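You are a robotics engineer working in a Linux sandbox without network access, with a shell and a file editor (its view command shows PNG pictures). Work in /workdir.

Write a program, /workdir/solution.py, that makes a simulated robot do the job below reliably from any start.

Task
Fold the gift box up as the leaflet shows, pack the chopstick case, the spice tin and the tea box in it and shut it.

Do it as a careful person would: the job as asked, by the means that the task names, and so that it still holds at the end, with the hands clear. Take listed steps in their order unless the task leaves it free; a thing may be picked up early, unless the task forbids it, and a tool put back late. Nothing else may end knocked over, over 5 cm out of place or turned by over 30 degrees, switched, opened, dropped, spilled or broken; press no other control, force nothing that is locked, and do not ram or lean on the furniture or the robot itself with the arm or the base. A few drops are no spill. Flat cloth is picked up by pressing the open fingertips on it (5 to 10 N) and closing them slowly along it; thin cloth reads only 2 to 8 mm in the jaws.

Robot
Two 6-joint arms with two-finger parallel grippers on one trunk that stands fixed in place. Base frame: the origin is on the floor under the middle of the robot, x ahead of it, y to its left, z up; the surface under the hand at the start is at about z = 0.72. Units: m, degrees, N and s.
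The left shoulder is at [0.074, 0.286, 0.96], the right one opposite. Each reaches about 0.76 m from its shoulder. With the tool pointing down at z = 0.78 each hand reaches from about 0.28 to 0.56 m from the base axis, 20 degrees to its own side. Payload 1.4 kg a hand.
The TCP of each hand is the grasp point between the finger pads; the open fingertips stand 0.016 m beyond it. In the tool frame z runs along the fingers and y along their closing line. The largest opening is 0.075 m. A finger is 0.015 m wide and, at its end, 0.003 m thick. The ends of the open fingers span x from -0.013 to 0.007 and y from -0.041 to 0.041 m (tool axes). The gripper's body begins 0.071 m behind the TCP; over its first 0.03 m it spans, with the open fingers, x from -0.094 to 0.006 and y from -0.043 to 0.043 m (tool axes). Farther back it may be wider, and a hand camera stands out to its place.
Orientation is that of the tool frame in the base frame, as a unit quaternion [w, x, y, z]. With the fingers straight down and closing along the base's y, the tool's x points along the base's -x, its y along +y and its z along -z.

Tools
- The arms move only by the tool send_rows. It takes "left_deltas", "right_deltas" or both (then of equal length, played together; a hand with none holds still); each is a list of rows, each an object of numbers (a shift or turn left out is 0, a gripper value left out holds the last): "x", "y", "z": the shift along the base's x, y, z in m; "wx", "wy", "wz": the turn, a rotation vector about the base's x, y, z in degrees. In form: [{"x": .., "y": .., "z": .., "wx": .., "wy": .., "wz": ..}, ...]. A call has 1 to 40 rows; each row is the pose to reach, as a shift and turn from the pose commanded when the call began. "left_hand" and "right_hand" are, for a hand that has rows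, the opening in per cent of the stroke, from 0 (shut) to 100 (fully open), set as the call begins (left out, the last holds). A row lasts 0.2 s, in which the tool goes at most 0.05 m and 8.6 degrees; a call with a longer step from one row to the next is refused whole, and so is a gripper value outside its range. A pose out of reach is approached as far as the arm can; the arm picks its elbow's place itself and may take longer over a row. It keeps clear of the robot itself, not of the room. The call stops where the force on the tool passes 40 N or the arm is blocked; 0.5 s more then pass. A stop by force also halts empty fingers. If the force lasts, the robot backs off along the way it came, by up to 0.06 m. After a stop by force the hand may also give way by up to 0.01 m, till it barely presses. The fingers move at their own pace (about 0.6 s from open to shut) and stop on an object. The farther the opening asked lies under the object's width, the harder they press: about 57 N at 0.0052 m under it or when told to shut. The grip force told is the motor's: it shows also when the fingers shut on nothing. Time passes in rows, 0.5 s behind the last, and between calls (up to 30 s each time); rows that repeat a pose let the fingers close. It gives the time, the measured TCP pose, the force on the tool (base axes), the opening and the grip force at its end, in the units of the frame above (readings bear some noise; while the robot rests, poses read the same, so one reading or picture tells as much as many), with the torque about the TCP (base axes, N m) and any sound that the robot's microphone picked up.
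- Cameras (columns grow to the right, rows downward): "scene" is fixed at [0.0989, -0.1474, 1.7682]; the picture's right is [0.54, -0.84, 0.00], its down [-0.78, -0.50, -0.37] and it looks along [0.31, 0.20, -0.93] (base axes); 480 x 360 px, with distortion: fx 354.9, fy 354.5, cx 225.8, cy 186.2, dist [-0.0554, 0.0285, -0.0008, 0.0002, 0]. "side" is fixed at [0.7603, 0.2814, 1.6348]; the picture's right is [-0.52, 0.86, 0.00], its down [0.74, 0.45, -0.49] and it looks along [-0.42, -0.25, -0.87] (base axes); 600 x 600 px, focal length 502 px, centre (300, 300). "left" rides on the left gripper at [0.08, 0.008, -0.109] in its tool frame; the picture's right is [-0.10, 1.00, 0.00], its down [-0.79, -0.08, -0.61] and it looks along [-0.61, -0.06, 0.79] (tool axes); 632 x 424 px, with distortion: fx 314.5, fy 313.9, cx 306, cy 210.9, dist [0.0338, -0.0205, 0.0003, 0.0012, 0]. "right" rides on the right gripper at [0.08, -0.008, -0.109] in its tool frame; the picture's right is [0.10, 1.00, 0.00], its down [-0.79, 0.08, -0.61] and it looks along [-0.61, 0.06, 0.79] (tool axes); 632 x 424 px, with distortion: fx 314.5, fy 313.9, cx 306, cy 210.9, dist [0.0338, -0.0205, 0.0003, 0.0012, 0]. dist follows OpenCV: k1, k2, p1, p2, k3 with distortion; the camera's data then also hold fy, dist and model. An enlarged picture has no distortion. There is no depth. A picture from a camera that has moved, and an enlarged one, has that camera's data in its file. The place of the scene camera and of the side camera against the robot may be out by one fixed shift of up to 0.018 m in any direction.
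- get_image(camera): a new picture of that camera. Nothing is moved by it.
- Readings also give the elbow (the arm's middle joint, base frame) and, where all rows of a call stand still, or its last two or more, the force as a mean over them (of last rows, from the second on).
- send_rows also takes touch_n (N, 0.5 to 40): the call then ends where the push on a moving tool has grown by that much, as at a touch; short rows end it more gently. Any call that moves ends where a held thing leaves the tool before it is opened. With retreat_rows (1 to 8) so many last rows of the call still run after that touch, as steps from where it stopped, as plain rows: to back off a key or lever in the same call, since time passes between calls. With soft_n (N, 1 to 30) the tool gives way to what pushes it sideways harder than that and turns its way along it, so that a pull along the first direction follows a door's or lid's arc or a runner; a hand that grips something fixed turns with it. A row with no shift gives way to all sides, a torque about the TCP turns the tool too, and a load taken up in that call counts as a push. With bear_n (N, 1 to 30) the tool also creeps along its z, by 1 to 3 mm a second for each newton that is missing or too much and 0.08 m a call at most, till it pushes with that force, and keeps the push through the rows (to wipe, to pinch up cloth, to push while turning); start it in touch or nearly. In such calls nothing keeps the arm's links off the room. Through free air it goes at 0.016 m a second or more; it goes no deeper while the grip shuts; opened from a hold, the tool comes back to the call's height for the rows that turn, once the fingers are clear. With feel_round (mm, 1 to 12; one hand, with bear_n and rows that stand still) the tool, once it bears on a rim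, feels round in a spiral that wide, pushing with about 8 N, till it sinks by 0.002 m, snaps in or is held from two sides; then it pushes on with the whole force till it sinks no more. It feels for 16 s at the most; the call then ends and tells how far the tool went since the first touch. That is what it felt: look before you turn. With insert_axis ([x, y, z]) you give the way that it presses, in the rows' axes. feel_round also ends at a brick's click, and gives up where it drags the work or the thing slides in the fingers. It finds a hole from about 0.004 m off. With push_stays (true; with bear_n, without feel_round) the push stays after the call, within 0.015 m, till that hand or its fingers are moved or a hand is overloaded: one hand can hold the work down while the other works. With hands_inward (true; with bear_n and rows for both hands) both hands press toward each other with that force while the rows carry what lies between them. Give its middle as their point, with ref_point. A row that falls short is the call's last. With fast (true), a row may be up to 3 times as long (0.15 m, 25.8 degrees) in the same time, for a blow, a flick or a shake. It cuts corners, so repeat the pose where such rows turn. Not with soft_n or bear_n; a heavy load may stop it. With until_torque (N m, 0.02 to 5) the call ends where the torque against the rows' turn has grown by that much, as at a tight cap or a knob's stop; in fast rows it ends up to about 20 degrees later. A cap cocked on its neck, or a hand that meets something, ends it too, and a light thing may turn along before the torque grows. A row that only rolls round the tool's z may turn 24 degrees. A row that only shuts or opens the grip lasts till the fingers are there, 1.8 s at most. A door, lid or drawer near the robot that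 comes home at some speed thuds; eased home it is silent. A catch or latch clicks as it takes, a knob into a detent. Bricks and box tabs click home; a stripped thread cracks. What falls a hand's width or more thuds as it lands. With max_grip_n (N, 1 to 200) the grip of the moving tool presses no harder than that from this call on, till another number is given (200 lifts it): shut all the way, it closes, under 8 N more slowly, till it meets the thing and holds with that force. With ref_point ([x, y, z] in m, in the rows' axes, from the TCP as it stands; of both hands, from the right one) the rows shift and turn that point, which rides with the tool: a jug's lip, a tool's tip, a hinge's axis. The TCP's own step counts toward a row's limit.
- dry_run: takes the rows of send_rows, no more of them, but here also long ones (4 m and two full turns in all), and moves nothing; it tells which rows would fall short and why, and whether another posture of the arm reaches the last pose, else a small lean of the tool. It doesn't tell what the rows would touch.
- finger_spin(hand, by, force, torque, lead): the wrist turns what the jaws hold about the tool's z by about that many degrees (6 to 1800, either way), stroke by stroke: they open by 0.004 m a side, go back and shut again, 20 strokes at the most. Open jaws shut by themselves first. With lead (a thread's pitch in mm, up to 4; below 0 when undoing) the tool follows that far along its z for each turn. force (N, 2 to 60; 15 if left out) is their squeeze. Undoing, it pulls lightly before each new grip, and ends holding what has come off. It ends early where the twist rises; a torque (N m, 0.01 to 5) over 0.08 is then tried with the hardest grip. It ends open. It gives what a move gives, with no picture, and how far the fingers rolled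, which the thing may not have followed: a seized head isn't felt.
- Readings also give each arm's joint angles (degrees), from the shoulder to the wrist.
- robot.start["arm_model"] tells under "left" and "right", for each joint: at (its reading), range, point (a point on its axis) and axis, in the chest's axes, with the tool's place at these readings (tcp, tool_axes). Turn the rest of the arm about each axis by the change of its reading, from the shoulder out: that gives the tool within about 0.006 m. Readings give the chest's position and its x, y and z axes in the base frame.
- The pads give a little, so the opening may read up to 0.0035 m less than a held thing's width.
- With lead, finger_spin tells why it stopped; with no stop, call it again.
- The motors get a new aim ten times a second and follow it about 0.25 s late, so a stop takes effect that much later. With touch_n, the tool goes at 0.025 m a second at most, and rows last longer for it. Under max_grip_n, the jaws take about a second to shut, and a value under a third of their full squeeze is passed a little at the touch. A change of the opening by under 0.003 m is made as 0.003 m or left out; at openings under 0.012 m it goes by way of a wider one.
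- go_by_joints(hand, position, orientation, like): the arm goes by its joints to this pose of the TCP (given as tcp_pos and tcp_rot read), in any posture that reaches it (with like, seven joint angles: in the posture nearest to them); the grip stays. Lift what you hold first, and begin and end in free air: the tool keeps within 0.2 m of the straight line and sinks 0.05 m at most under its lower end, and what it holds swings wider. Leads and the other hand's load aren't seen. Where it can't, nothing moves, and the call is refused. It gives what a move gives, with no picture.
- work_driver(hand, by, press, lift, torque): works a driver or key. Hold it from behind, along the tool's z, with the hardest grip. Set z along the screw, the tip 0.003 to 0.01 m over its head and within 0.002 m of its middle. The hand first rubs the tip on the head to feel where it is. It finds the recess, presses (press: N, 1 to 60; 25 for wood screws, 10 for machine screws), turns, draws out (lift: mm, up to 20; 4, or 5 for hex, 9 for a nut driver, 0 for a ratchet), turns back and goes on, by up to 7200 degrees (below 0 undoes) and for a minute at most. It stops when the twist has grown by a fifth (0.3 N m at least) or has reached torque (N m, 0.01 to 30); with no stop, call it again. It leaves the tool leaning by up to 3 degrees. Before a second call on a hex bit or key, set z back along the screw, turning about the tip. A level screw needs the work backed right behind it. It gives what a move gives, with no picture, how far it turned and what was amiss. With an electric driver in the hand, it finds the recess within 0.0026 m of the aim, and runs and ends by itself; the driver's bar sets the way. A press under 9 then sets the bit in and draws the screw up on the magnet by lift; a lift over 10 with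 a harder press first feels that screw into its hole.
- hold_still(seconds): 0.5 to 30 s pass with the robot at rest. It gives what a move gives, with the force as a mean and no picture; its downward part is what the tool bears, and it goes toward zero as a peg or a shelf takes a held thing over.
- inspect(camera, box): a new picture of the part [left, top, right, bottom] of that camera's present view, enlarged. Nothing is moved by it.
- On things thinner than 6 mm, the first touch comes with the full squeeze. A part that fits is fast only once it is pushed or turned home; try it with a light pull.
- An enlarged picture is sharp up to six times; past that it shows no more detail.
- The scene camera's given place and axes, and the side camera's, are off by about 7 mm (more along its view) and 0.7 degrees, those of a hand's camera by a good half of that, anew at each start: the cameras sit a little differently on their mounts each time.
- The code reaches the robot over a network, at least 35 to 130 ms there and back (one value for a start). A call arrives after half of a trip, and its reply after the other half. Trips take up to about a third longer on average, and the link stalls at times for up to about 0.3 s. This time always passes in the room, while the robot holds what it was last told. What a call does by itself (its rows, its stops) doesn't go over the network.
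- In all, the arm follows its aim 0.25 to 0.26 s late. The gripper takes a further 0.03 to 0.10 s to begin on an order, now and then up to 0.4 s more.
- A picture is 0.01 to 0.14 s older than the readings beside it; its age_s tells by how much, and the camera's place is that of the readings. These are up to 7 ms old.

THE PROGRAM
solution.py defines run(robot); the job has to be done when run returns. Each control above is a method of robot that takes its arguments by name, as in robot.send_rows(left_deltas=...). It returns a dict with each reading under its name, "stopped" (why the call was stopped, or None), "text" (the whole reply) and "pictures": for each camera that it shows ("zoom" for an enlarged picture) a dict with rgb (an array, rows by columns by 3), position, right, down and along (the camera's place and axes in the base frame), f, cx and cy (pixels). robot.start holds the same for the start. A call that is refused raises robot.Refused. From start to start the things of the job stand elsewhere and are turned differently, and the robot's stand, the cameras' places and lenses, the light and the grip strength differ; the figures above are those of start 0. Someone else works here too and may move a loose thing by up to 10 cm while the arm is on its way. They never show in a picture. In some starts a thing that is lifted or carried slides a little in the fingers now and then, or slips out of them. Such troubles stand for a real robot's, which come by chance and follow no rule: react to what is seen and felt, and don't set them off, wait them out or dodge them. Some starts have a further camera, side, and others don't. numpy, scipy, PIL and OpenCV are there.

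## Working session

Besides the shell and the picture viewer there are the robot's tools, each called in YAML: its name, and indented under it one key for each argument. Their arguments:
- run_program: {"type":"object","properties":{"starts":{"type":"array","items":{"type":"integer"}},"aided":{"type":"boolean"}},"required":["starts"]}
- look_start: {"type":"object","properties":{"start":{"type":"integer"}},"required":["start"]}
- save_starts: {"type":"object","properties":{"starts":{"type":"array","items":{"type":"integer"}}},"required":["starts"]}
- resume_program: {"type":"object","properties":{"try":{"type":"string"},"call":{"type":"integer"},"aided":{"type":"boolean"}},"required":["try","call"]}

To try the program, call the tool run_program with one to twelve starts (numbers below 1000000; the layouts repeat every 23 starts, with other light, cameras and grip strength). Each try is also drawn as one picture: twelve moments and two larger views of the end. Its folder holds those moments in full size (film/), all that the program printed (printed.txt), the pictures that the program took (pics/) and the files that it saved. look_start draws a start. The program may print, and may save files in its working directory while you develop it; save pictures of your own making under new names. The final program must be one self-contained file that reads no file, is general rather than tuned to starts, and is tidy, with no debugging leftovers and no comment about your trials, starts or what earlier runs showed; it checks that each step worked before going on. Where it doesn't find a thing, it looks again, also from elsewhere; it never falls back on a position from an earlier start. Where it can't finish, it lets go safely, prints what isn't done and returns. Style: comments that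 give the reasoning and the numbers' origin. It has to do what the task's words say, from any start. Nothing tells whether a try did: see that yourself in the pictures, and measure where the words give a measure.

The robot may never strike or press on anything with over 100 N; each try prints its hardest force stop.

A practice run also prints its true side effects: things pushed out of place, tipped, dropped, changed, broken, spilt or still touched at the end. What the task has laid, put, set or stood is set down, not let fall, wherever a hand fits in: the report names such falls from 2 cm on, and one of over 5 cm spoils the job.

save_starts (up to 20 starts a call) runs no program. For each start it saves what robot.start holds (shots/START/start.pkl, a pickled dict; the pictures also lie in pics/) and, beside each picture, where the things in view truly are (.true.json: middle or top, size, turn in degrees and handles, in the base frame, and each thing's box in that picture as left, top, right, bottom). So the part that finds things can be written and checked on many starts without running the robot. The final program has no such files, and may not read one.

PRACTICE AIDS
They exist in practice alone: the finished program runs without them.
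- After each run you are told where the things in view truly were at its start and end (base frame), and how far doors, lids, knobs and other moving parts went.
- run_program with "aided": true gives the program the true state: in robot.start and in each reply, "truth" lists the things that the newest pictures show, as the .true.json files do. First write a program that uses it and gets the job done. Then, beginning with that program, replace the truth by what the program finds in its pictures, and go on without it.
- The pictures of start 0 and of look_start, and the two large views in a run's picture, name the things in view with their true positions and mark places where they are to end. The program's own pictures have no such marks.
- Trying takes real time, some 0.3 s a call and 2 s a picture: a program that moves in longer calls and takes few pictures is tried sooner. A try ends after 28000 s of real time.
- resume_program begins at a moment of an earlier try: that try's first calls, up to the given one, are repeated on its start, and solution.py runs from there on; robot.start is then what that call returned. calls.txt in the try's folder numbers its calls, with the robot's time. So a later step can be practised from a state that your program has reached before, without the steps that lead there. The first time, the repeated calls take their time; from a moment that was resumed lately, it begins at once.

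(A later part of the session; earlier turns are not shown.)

```bash
cd /workdir && ls src && wc -l src/*.py
```

```text
a_geometry.py
b
b_shapes.py
c_vision.py
d_arm.py
dbg.py
e_rig.py
ed.py
f
f_goods.py
fake.py
g_job.py
l
mk
off.py
s
t1.py
t10.py
t11.py
t2.py
t3.py
t4.py
t5.py
t6.py
t7.py
t8.py
t9.py
x.py
x2.py
   85 src/a_geometry.py
   95 src/b_shapes.py
  210 src/c_vision.py
  145 src/d_arm.py
  103 src/dbg.py
  297 src/e_rig.py
    7 src/ed.py
  162 src/f_goods.py
   14 src/fake.py
  476 src/g_job.py
   20 src/off.py
   12 src/t1.py
   14 src/t10.py
    9 src/t11.py
   21 src/t2.py
   14 src/t3.py
   18 src/t4.py
   31 src/t5.py
   18 src/t6.py
   10 src/t7.py
   19 src/t8.py
    6 src/t9.py
    8 src/x.py
   23 src/x2.py
 1817 total
```

```bash
cd /workdir && cat src/g_job.py
```

```text
class Job(Packer):
    def at(self, p, lean, camera, pad=(0,)):
        z = rotm(np.cross(vec(*lean), UP)) @ -UP
        return self.box.T @ pose(mm(*p), axes(z, vec(*camera))) @ pose(-mm(*pad))

    def push(self, *force):
        return self.box.T[:3, :3] @ vec(*force)

    def expect(self, angles):
        self.box = self.box.posed(angles=angles)

    def require(self, least, *panels):
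        for panel in panels:
            if self.box.angle[panel] < least:
                raise Failed(f'the {panel} is folded by only {self.box.angle[panel]:.0f} degrees')

    def rise(self, a, z):
        self.move({a: [a.wanted, raised(a.wanted, TABLE + z - a.wanted[2, 3])]})

    def let_go(self, a):
        self.move({a: a.wanted})
        self.set_jaws(a, .03)
        self.rise(a, .085)

    def withdraw(self):
        anyway = contextlib.suppress(Failed)
        for _ in range(4):
            for a in sorted(self.both, key=lambda a: a not in self.moving):
                if gap(a.wanted, a.park)[0] > .01:
                    with anyway:
                        self.move({a: a.tip})
                        if a.load and a.width > a.load.width - .006:
                            self.put(a, a.source, .025)
                    if a.load and a.width > a.load.width - .006 and a.tip[2, 3] > TABLE + .04:
                        continue
                    a.load = None
                    with anyway:
                        self.set_jaws(a, a.width + (.045 if a.width > .0005 else .012), rest=4)
                    with anyway:
                        self.move({a: raised(a.wanted, .03) @ pose(-.03 * UP)}, .08)
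            for a in self.both:
                with anyway:
                    self.park(a)

    def attempt(self, step, *arguments):
        for count in range(5):
            try:
                if count and step != self.survey:
                    self.study()
                return step(*arguments)
            except Failed as reason:
                print(f'{step.__name__}: {reason}')
                self.withdraw()
        raise Failed('five tries have failed')

    def survey(self):
        self.find_blank()
        for name in GOODS:
            with contextlib.suppress(Failed):
                self.find(name)
        for a in self.both:
            self.calibrate(a)

    def presser(self, a, p):
        out = a.outward(p)
        lean = np.interp(norm(out), (.38, .5), (0, .3)) * unit(out) + (0, .1 * a.s, 0)
        return pose(p, axes(lean - UP, vec(0, -a.s)))

    def drag(self):
        self.clear()
        s = np.sign(self.box.T[1, 1])
        goal, flat = pose(self.site + mm(0, -35 * s), axes(UP, vec(s))), self.box.posed(np.eye(4))
        spots = table_grid(mm(0, 80, 2), (.2, .18), .02).reshape(-1, 3)
        for angle in range(0, 360, 45):
            spots = spots[abs(flat.hit(UP, spots + .013 * vec(*cos_sin(angle)) - UP) - 1) < .002]
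        for _ in range(8):
            self.study()
            start = self.box.T
            if np.less(gap(start, goal), (.015, 5)).all():
                return
            here, there = (apply(T, mm(0, 45)) for T in (start, goal))
            for share in 1, .75, .5, .3, 0:
                tracks = np.array([apply(pose((there - here) * t) @ turn(here, rotv(goal @ inv(start)), share * t)
                                         @ start, spots) for t in np.linspace(0, 1, 7)])
                room = {}
                for a in self.both:
                    out = a.outward(tracks)
                    room[a] = np.min([.21 - out[..., 1] * a.s, out[..., 0] - .19, .5 - norm(out, axis=2),
                                      tracks[..., 0] - self.bounds[0] - .03], (0, 1))
                if min(map(max, room.values())) > 0:
                    break
            paths = {}
            for a in self.both:
                track = tracks[:, room[a].argmax()]
                poses = [self.presser(a, p) for p in track]
                ways = np.gradient(track, axis=0)
                forces = 8 * (.45 * ways / (norm(ways, axis=1, keepdims=True) + 3e-4) - UP)
                paths[a] = [(poses[0], -8 * UP), *zip(poses, forces), (poses[-1], -8 * UP), poses[-1],
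                            raised(poses[-1], .04)]
                self.reach(a, raised(poses[0], .02), 0)
            log('drag', rotv(goal @ inv(start))[2], share, *[spots[r.argmax()][:2] * 1e3 for r in room.values()])
            self.recheck()
            self.move({a: path[0][0] for a, path in paths.items()}, .04, rest=0)
            self.move(paths, .08)
            self.box = self.box.posed(pose(there - here) @ turn(here, rotv(goal @ inv(start)), share) @ start)
        raise Failed('the flat box does not follow the hands')

    def raise_edge(self, lifter, panel, x, hinge, length):
        holder, out, camera = self.arm[-lifter.s], vec(0, np.sign(hinge)), vec(-np.sign(self.box.T[1, 1]))

        def finger(r, z):
            return self.at(vec(x, hinge, z) + (r + 3) * out, 10 * out - 6 * camera, camera - .1 * out, (4,))

        def held(shift, z):
            return self.at(vec(x, hinge, z) + (shift - 85) * out, 40 * out, camera)

        def force(outward, up):
            return self.push(*outward * out + up * UP)

        for press in 13, 13, 15, 11, 13:
            self.reach(holder, held(0, 15), 0)
            self.reach(lifter, finger(length + 5, 20), 0)
            self.recheck()
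            foot, self.doubts = finger(length + 5, 0), [{panel: range(0, 71, 5)}]
            self.move({holder: [held(0, 2), (held(0, 2), force(0, -7))], lifter: [foot, (foot, force(0, -8))]}, .03)
            self.move({holder: [(held(8, 2), force(7, -9)), (held(8, 2), force(press - 1, -22))]}, .015)
            self.move({lifter: [(foot, force(-press, up)) for up in (-8, -6, -4, -2, 0)]})
            self.move({lifter: [(finger(length * c + 4, length * n + 1), force(-press * c, 2 - press * n))
                                for c, n in map(cos_sin, (*range(0, 24, 2), 33, 44, 55))]}, .03)
            say(self, 'lifted')
            self.move({holder: (held(8, 2), force(0, -10)), lifter: [lifter.wanted, finger(length + 15, length)]}, .06)
            self.rise(holder, .02)
            self.measure(lifter, (0, hinge))
            if self.box.angle[panel] > 14:
                return
        raise Failed(f'the {panel} slips off the finger')

    def edges(self):
        self.drag()
        s = np.sign(self.box.T[1, 1])
        if self.box.angle['tuck flap'] < 14:
            self.raise_edge(self.arm[-s], 'tuck flap', 0, 227.6, 55.2)
        if self.box.angle['front wall'] < 14:
            self.raise_edge(self.arm[s], 'front wall', 28 * s, -56, 61.6)

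    def walls(self):
        if self.box.angle['back wall'] < 45:
            self.edges()
        s = np.sign(self.box.T[1, 1])
        front, back = self.arm[s], self.arm[-s]

        def finger(y, z, lean):
            return self.at((20 * s, y, z), (0, lean), (-s,), (-2,))

        def behind(w, r, angle, lean=45):
            c, n = cos_sin(angle)
            return finger(w * (56 + r * c + 4 * n), r * n - 4 * c, -w * np.interp(angle, (95, 130), (lean, 36)))

        self.reach(back, finger(29, 15, -40), 0)
        self.reach(front, finger(-140, 40, 45), 0)
        self.recheck()
        self.doubts = {'back wall': range(0, 101, 10), 'lid': range(-5, 66, 10)}, {'front wall': range(0, 81, 10)}
        self.move({back: [finger(29, 2, -40), (finger(29, 2, -40), -10 * UP)]}, .03)
        self.move({front: [behind(-1, 80, 8), behind(-1, 52, 12)] + [behind(-1, 50, d) for d in range(25, 146, 20)]
                   + [(behind(-1, 50, 145), -7 * UP)]}, .08)
        self.rise(back, .072)
        if self.box.angle['tuck flap'] > 31:
            self.move({back: finger(205, 50, -20)})
            self.move({back: [finger(245, 38, -20), finger(270, 4, -20)]}, .06, rest=10)
        self.move({back: finger(310, 50, -55)})
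        self.move({back: [behind(1, 250, 2.6, 55), behind(1, 202, 3, 55), behind(1, 196, 6, 55)]}, .08)
        self.move({back: [behind(1, 196, d) for d in range(15, 121, 15)]}, .12, rest=12)
        say(self, 'arc')
        self.move({back: [behind(1, 196, d) for d in range(105, 44, -15)] + [behind(1, 130, 25, 66)]})
        self.move({back: behind(1, 50, 42, 66)}, .08)
        say(self, 'low')
        self.move({back: [behind(1, 50, 55, 55)] + [(behind(1, 50, d), self.push(0, *cos_sin(d + 90)) * 3)
                                                    for d in range(70, 146, 15)] + [(behind(1, 50, 145), -7 * UP)],
                   front: [(front.wanted, self.push(0, force, -7)) for force in (0, 2, 3, 3, 3, 2, 1, 0)]}, .06)
        say(self, 'over')
        self.call('hold_still', seconds=12)
        for a, w, y in (back, 1, 180), (front, -1, -110):
            self.move({a: [behind(w, 50, d) for d in range(145, 84, -15)] + [finger(y, 65, -45 * w)]}, .08)
        self.expect({'front wall': 88, 'back wall': 78, 'lid': -4})
        self.study()
        self.require(65, 'front wall', 'back wall')

    @property
    def stand(self):
        return pose((max(self.bounds[0] + .08, self.home[0] + .405), *self.site[1:]), rotm(-90 * UP))

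    def shift(self):
        goal = self.stand
        for _ in range(5):
            if np.less(gap(self.box.T, goal), (.015, 4)).all():
                return
            options, start = [], self.box.T
            for a in self.both:
                clearance = self.gauge(a, 0)
                for side in -1, 1:
                    grip, track = inv(start) @ self.at((25 * side, -56, 42), (0,), (side,)), []
                    for t in np.linspace(0, 1, 11):
                        B = blend(start, goal, t)
                        if (a.room(B @ grip) < 8 or a.outward(B[:3, 3]) @ B[:3, 1] < 0
                                or clearance(a.solve(B @ grip)[0])[2] < 0):
                            break
                        track.append(B @ grip)
                        options.append((len(track), -abs(a.solve(track[0])[0] - a.q).max(), a, track, grip))
            if not options:
                raise Failed('no hand can reach the front wall')
            *_, a, track, grip = max(options, key=lambda option: option[:2])
            self.park(self.arm[-a.s])
            self.reach(a, raised(track[0], .045), .045)
            self.recheck()
            self.move({a: track[0]}, .08)
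            self.grip(a, 12)
            self.move({a: track}, .1, 30)
            say(self, 'shifted %s %d' % (a.hand, len(track)))
            self.let_go(a)
            self.box = self.box.posed(track[-1] @ inv(grip))
            self.study()
        raise Failed('the box does not follow the hand')

    def pinch_over(self, a, panel, hinge, attitude, fold=165):
        frame = self.box.frames()[panel]

        def behind(angle, width, r=35, force=0):
            c, n = cos_sin(angle)
            p = mm(*hinge) + mm(a.s * (r * c + 2 * n), 0, r * n - 2 * c - width / 2)
            return frame @ pose(p, attitude), force * frame[:3, :3] @ (-a.s * n, 0, max(c, 0))

        self.reach(a, behind(-22, 42, 70)[0], .042)
        self.move({a: [behind(-32, 42, 44), behind(0, 42, 38)]
                   + [behind(angle, 42, force=2) for angle in (25, 50, 75, 95, 115)]}, .06)
        say(self, 'round', at=(0, .05, .08))
        self.confirm(a, 12)
        self.move({self.arm[-a.s]: (self.arm[-a.s].wanted, -8 * UP)}, rest=0)
        for angle in 132, 148, fold:
            width = 35 * cos_sin(angle)[1] + 2
            self.move({a: behind(angle, width, force=2)}, .08, jaws={a: width / 1e3}, squeeze=200,
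                      rest=10 * (angle == fold))
        say(self, 'pinch', at=(0, .05, .08))
        self.move({a: behind(140, 28)}, .1, jaws={a: .028}, rest=0)
        self.move({a: [behind(115, 45), behind(90, 45), behind(50, 45, 50)]}, .08, jaws={a: .045})

    def back_ear(self, a):
        s, wall = a.s, self.box.frames()['back wall']

        def behind(angle, r=35):
            (c, n), t = cos_sin(angle), np.interp(angle, (40, 160), (0, 1))
            way = vec(*cos_sin(20 * t)) * (-s, 1, 0)
            return pose(apply(wall, mm(s * (88.4 + r * c + 4 * n), 90 - 18 * t, r * n - 5 * c - 3)),
                        rotm(self.push(10)) @ self.at((0,), (57 - 9 * t) * way, -way)[:3, :3])

        back = pose(self.push(0, .025))
        self.reach(a, back @ behind(0, 75), 0)
        self.move({a: [back @ behind(0, 41), behind(0, 39)] + [behind(d) for d in range(20, 81, 20)]}, .06)
        say(self, 'half')
        self.confirm(a, 15)
        self.move({a: [behind(d) for d in range(100, 161, 20)]}, .08, rest=15)
        say(self, 'ear')
        self.move({a: [behind(135), behind(110), behind(85), behind(30, 90)]}, .08)

    def ears(self, s):
        a, holder = self.arm[s], self.arm[-s]
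        front, back = (f'{SIDE[s]} {end} ear' for end in END.values())

        def inside(y, z):
            return self.astride((-35 * s, y, z), 36)

        def hold(y):
            self.rise(holder, .014)
            self.move({holder: [inside(y, 11), inside(y, 4), (inside(y, 4), -20 * UP)]}, .03)
            self.locate()

        self.shift()
        self.reach(holder, inside(10, 75), .054)
        self.recheck()
        self.doubts = [{ear: range(-10, 121, 5)} for ear in (front, back)]
        self.move({holder: [inside(10, 75), inside(10, 14)]})
        if self.box.angle[back] < 78:
            hold(28)
            self.back_ear(a)
            self.expect({back: 88, 'back wall': min(self.box.angle['back wall'], 67)})
        if self.box.angle[front] < 78:
            self.expect({'front wall': min(self.box.angle['front wall'], 82)})
            hold(-12)
            self.pinch_over(a, 'front wall', (88.4 * s, -87), axes((-.8 * s, .6, 0), vec(0, 1)))
            self.expect({front: 90})
        self.rise(holder, .075)
        self.measure(a, (70 * s, 0, 50))
        self.require(78, front, back)

    def astride(self, p, pitch, lean=0):
        return self.at(p, (lean,), (0, -1)) @ turn(vec(0), vec(0, 1), -pitch)

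    def clamp(self, s):
        a, holder = self.arm[s], self.arm[-s]

        def end(z):
            return self.astride((-88.4 * s, 12, z), 36)

        def prod(x, y, z):
            return self.at((x * s, y, z), (-55 * s,), (s,))

        self.shift()
        self.reach(holder, end(78), .04)
        self.recheck()
        self.move({holder: [end(78), end(14)]}, .1)
        self.move({holder: [end(5), (end(3), -10 * UP)]}, .03, jaws={holder: .025})
        if -s in self.locked:
            self.move({holder: end(7)})
            return self.grip(holder, 45)
        self.reach(a, prod(66, -95, 40), 0)
        self.move({a: [prod(66, -60, 40), prod(66, -85, 40)]}, .05)
        self.reach(a, prod(116, 145, 100))
        self.move({a: prod(116, 88, 100)}, .06)
        say(self, 'prod', cam='side')
        self.move({holder: end(7)})
        self.grip(holder, 45)
        say(self, 'gripped', cam='side')
        self.move({a: [prod(116, 105, 100), prod(160, 105, 100)]})
        self.expect({'front wall': 87, 'back wall': 87})
        say(self, 'clamped')

    def side(self, s):
        a, holder = self.arm[s], self.arm[-s]

        def finger(x, z, lean, width=0):
            return self.astride((x * s, -3, z), 34, -lean * s) @ pose(mm(0, -s * width / 2))

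        def behind(r, angle, width=0):
            c, n = cos_sin(angle)
            return finger(90.7 + r * c + 4 * n, r * n - 4 * c, 45, width)

        def over(angle, width, lean):
            (c, n), r = cos_sin(angle), np.interp(angle, (60, 180), (26, 42))
            return (finger(89 - r * n + 3 * c, 63 + r * c + 2 * n, lean, width),
                    90 / r * self.push(-s * max(c, 0), 0, -n))

        def jaws(x, z, lean):
            return self.astride((x * s, 10, z), 38, lean * s)

        if s in self.locked:
            return
        self.clamp(s)
        self.locate()
        self.reach(a, behind(155, 8), 0)
        strip = [f'{SIDE[s]} {part}' for part in ('outer wall', 'wall top', 'inner wall')]
        self.doubts = [{part: range(0, 91, step) for part, step in zip(strip, (15, 30, 45))}]
        level = holder.wanted
        self.move({holder: (turn(apply(self.box.T, mm(-91 * s)), self.box.T[:3, 1], -8 * s) @ level, -4 * UP)}, spin=10)
        self.move({a: behind(113, 8)}, .06)
        self.move({holder: (level, -12 * UP), a: behind(113, 12)}, spin=10)
        self.move({a: [behind(113, 20), behind(113, 30), behind(113, 40)]}, .06)
        self.move({a: behind(113, 45, 42)}, jaws={a: .042}, squeeze=200, rest=2)
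        say(self, 'under')
        self.move({a: [behind(*m, 42) for m in ((108, 60), (94, 75), (88, 85), (88, 93))]}, .08)
        say(self, 'up')
        self.move({a: [over(25, 42, 45), over(45, 42, 45), over(65, 42, 42), over(80, 42, 31)]}, .05)
        say(self, 'open')
        self.confirm(a, 15)
        self.move({a: [over(98, 42, 21), over(115, 42, 14)]}, .05)
        self.confirm(a, 15)
        self.let_go(holder)
        self.park(holder)
        self.move({a: over(135, 36, 0)}, .08, jaws={a: .036})
        say(self, 'in')
        self.confirm(a, 12)
        self.move({a: jaws(70, 14, 4)}, .05, jaws={a: .044})
        say(self, 'down', cam='side', size=.5, at=(0, -.03, .08))
        self.confirm(a, 12)
        self.move({a: jaws(78, 10, 6)}, .03, jaws={a: .027})
        say(self, 'narrow', cam='side', size=.5, at=(0, -.03, .08))
        self.move({a: jaws(89, 12, 6)}, .03, jaws={a: 0}, squeeze=30, rest=6)
        say(self, 'shut')
        self.confirm(a, 12)
        self.expect(dict.fromkeys(strip, 90))
        T, axis = self.astride((88.4 * s, 12, 8), 38), self.push(0, -s)
        for lean in 9, 12, 15, 18:
            if self.heard.count('click') < 2:
                self.move({a: (turn(apply(self.box.T, mm(85 * s, 0, 35)), axis, lean) @ T, -15 * UP, 1.4 * axis)},
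                          spin=15, squeeze=25, rest=3)
                say(self, 'pry')
                self.confirm(a, 25)
        self.move({a: [(T, -15 * UP), T]}, spin=15)
        if self.heard.count('click') < 2:
            raise Failed('the tabs have not clicked')
        self.locked.add(s)
        self.heard, self.doubts = [], ()
        self.expect(dict.fromkeys(('front wall', 'back wall', *(f'{SIDE[s]} {end} ear' for end in END.values())), 90))
        with contextlib.suppress(Failed):
            self.locate()
            self.move({a: self.stand @ inv(self.box.T) @ a.tip}, .05)
        self.let_go(a)
        self.study()

    def on_tuck(self, a, back=0, *angles):
        frame = self.box.posed(angles=dict(zip(('lid', 'tuck flap'), angles))).frames()['tuck flap']
        return frame @ pose(mm(48 * a.s, 262, .8), axes((-.8 * a.s, -.6, 0), vec(0, 1))) @ pose(-back * UP)

    def hold_tuck(self, a, squeeze):
        self.shift()
        self.reach(a, self.on_tuck(a, .05), .05)
        self.recheck()
        self.move({a: [self.on_tuck(a, .05), self.on_tuck(a)]}, .08)
        self.grip(a, squeeze)

    def wing(self, s):
        a, holder, wing = self.arm[s], self.arm[-s], f'{SIDE[s]} lid wing'
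        self.hold_tuck(holder, 20)
        self.doubts = [{wing: range(-10, 121, 5)}]
        self.move({holder: (holder.wanted, -8 * UP)})
        self.pinch_over(a, 'lid', (82.6 * s, 178), axes((-.94 * s, -.34, 0), vec(0, -1)))
        self.expect({wing: 90})
        self.move({holder: holder.wanted})
        self.set_jaws(holder, .04)
        self.move({holder: self.on_tuck(holder, .05)}, .1)
        self.measure(a, (70 * s, 30, 120))
        self.require(85, wing)

    def tuck(self):
        a = self.arm[1]
        self.hold_tuck(a, 45)
        lid, tuck = self.box.angle['lid'], self.box.angle['tuck flap']
        path = [self.on_tuck(a, 0, *angles) for angles in np.linspace((lid, tuck), (lid - 8, 105), 18)]
        path = [(T, -4 * UP) for T in itertools.takewhile(lambda T: a.room(T) > 3, path)]
        self.doubts = [{'lid': range(-20, 21, 4), 'tuck flap': range(15, 76, 10)}]
        self.move({a: path}, spin=25, rest=40)
        say(self, 'twist %d' % len(path), at=(0, 0, .1), size=.34)
        self.move({a: path[:9:-1] + [self.on_tuck(a, 0, lid, 66)]}, spin=25)
        self.set_jaws(a, .024)
        self.move({a: a.wanted @ pose(-.06 * UP)}, .1)
        self.expect({'tuck flap': 55})
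        self.measure(a, (0, 30, 150), .8)
        self.require(40, 'tuck flap')

    def shut(self):
        a = self.arm[1]

        def touch(panel, r, lid, tuck, pitch, pad, force):
            R = rotm(pitch * self.box.T[:3, 0]) @ self.at((0,), (-35,), (1,))[:3, :3]
            p = apply(self.box.posed(angles={'lid': lid, 'tuck flap': tuck}).frames()[panel], mm(0, 227.6 + r))
            return pose(p, R) @ pose(-mm(2, pad)), -force * UP

        def face(lid, tuck, width, force):
            return touch('tuck flap', 36, lid, tuck, max(lid - 33, 0), width / 2 + 1, force)

        def top(lid, pitch, width, force):
            return touch('lid', -35, lid, 0, pitch, -width / 2, force)

        def follow(width, *path):
            self.move({a: list(path)}, .04, 20, jaws={a: width / 1e3}, squeeze=10)
            say(self, 'close', at=(0, 0, .1), cam='side', size=.34)
            self.confirm(a, 16)

        if self.box.angle['lid'] < 25:
            self.shift()
        lid, tuck = self.box.angle['lid'], self.box.angle['tuck flap']
        self.reach(a, (face(lid, tuck - 25, 56, 0) if lid < 70 else top(60, 0, 48, 0))[0], .056)
        self.recheck()
        self.doubts = [{'lid': range(-10, 91, 5), 'tuck flap': (60, 90)}]
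        if lid < 70:
            ridge = min(lid + 4, 45)
            follow(56, *(face(*m) for m in np.linspace((lid, tuck, 56, 0), (ridge, 112, 56, 2), 8)))
            follow(47, face(ridge, 113, 47, 1.5))
            follow(38, *(face(angle, 115, 38, 1.5) for angle in (ridge, ridge + 1, *np.linspace(ridge + 2, 65, 9))))
            follow(38, top(70, 20, 38, 2), top(74, 0, 38, 2))
        self.expect({'lid': 90, 'tuck flap': 90})
        follow(48, top(80, 0, 48, 3), top(86, 0, 48, 4), top(92, 0, 48, 6))
        self.call('hold_still', seconds=10)
        self.move({a: [a.wanted, raised(a.wanted, .05)]}, .05)
        self.measure(a, (0, -20, 60), .8)
        self.require(84, 'lid')
```

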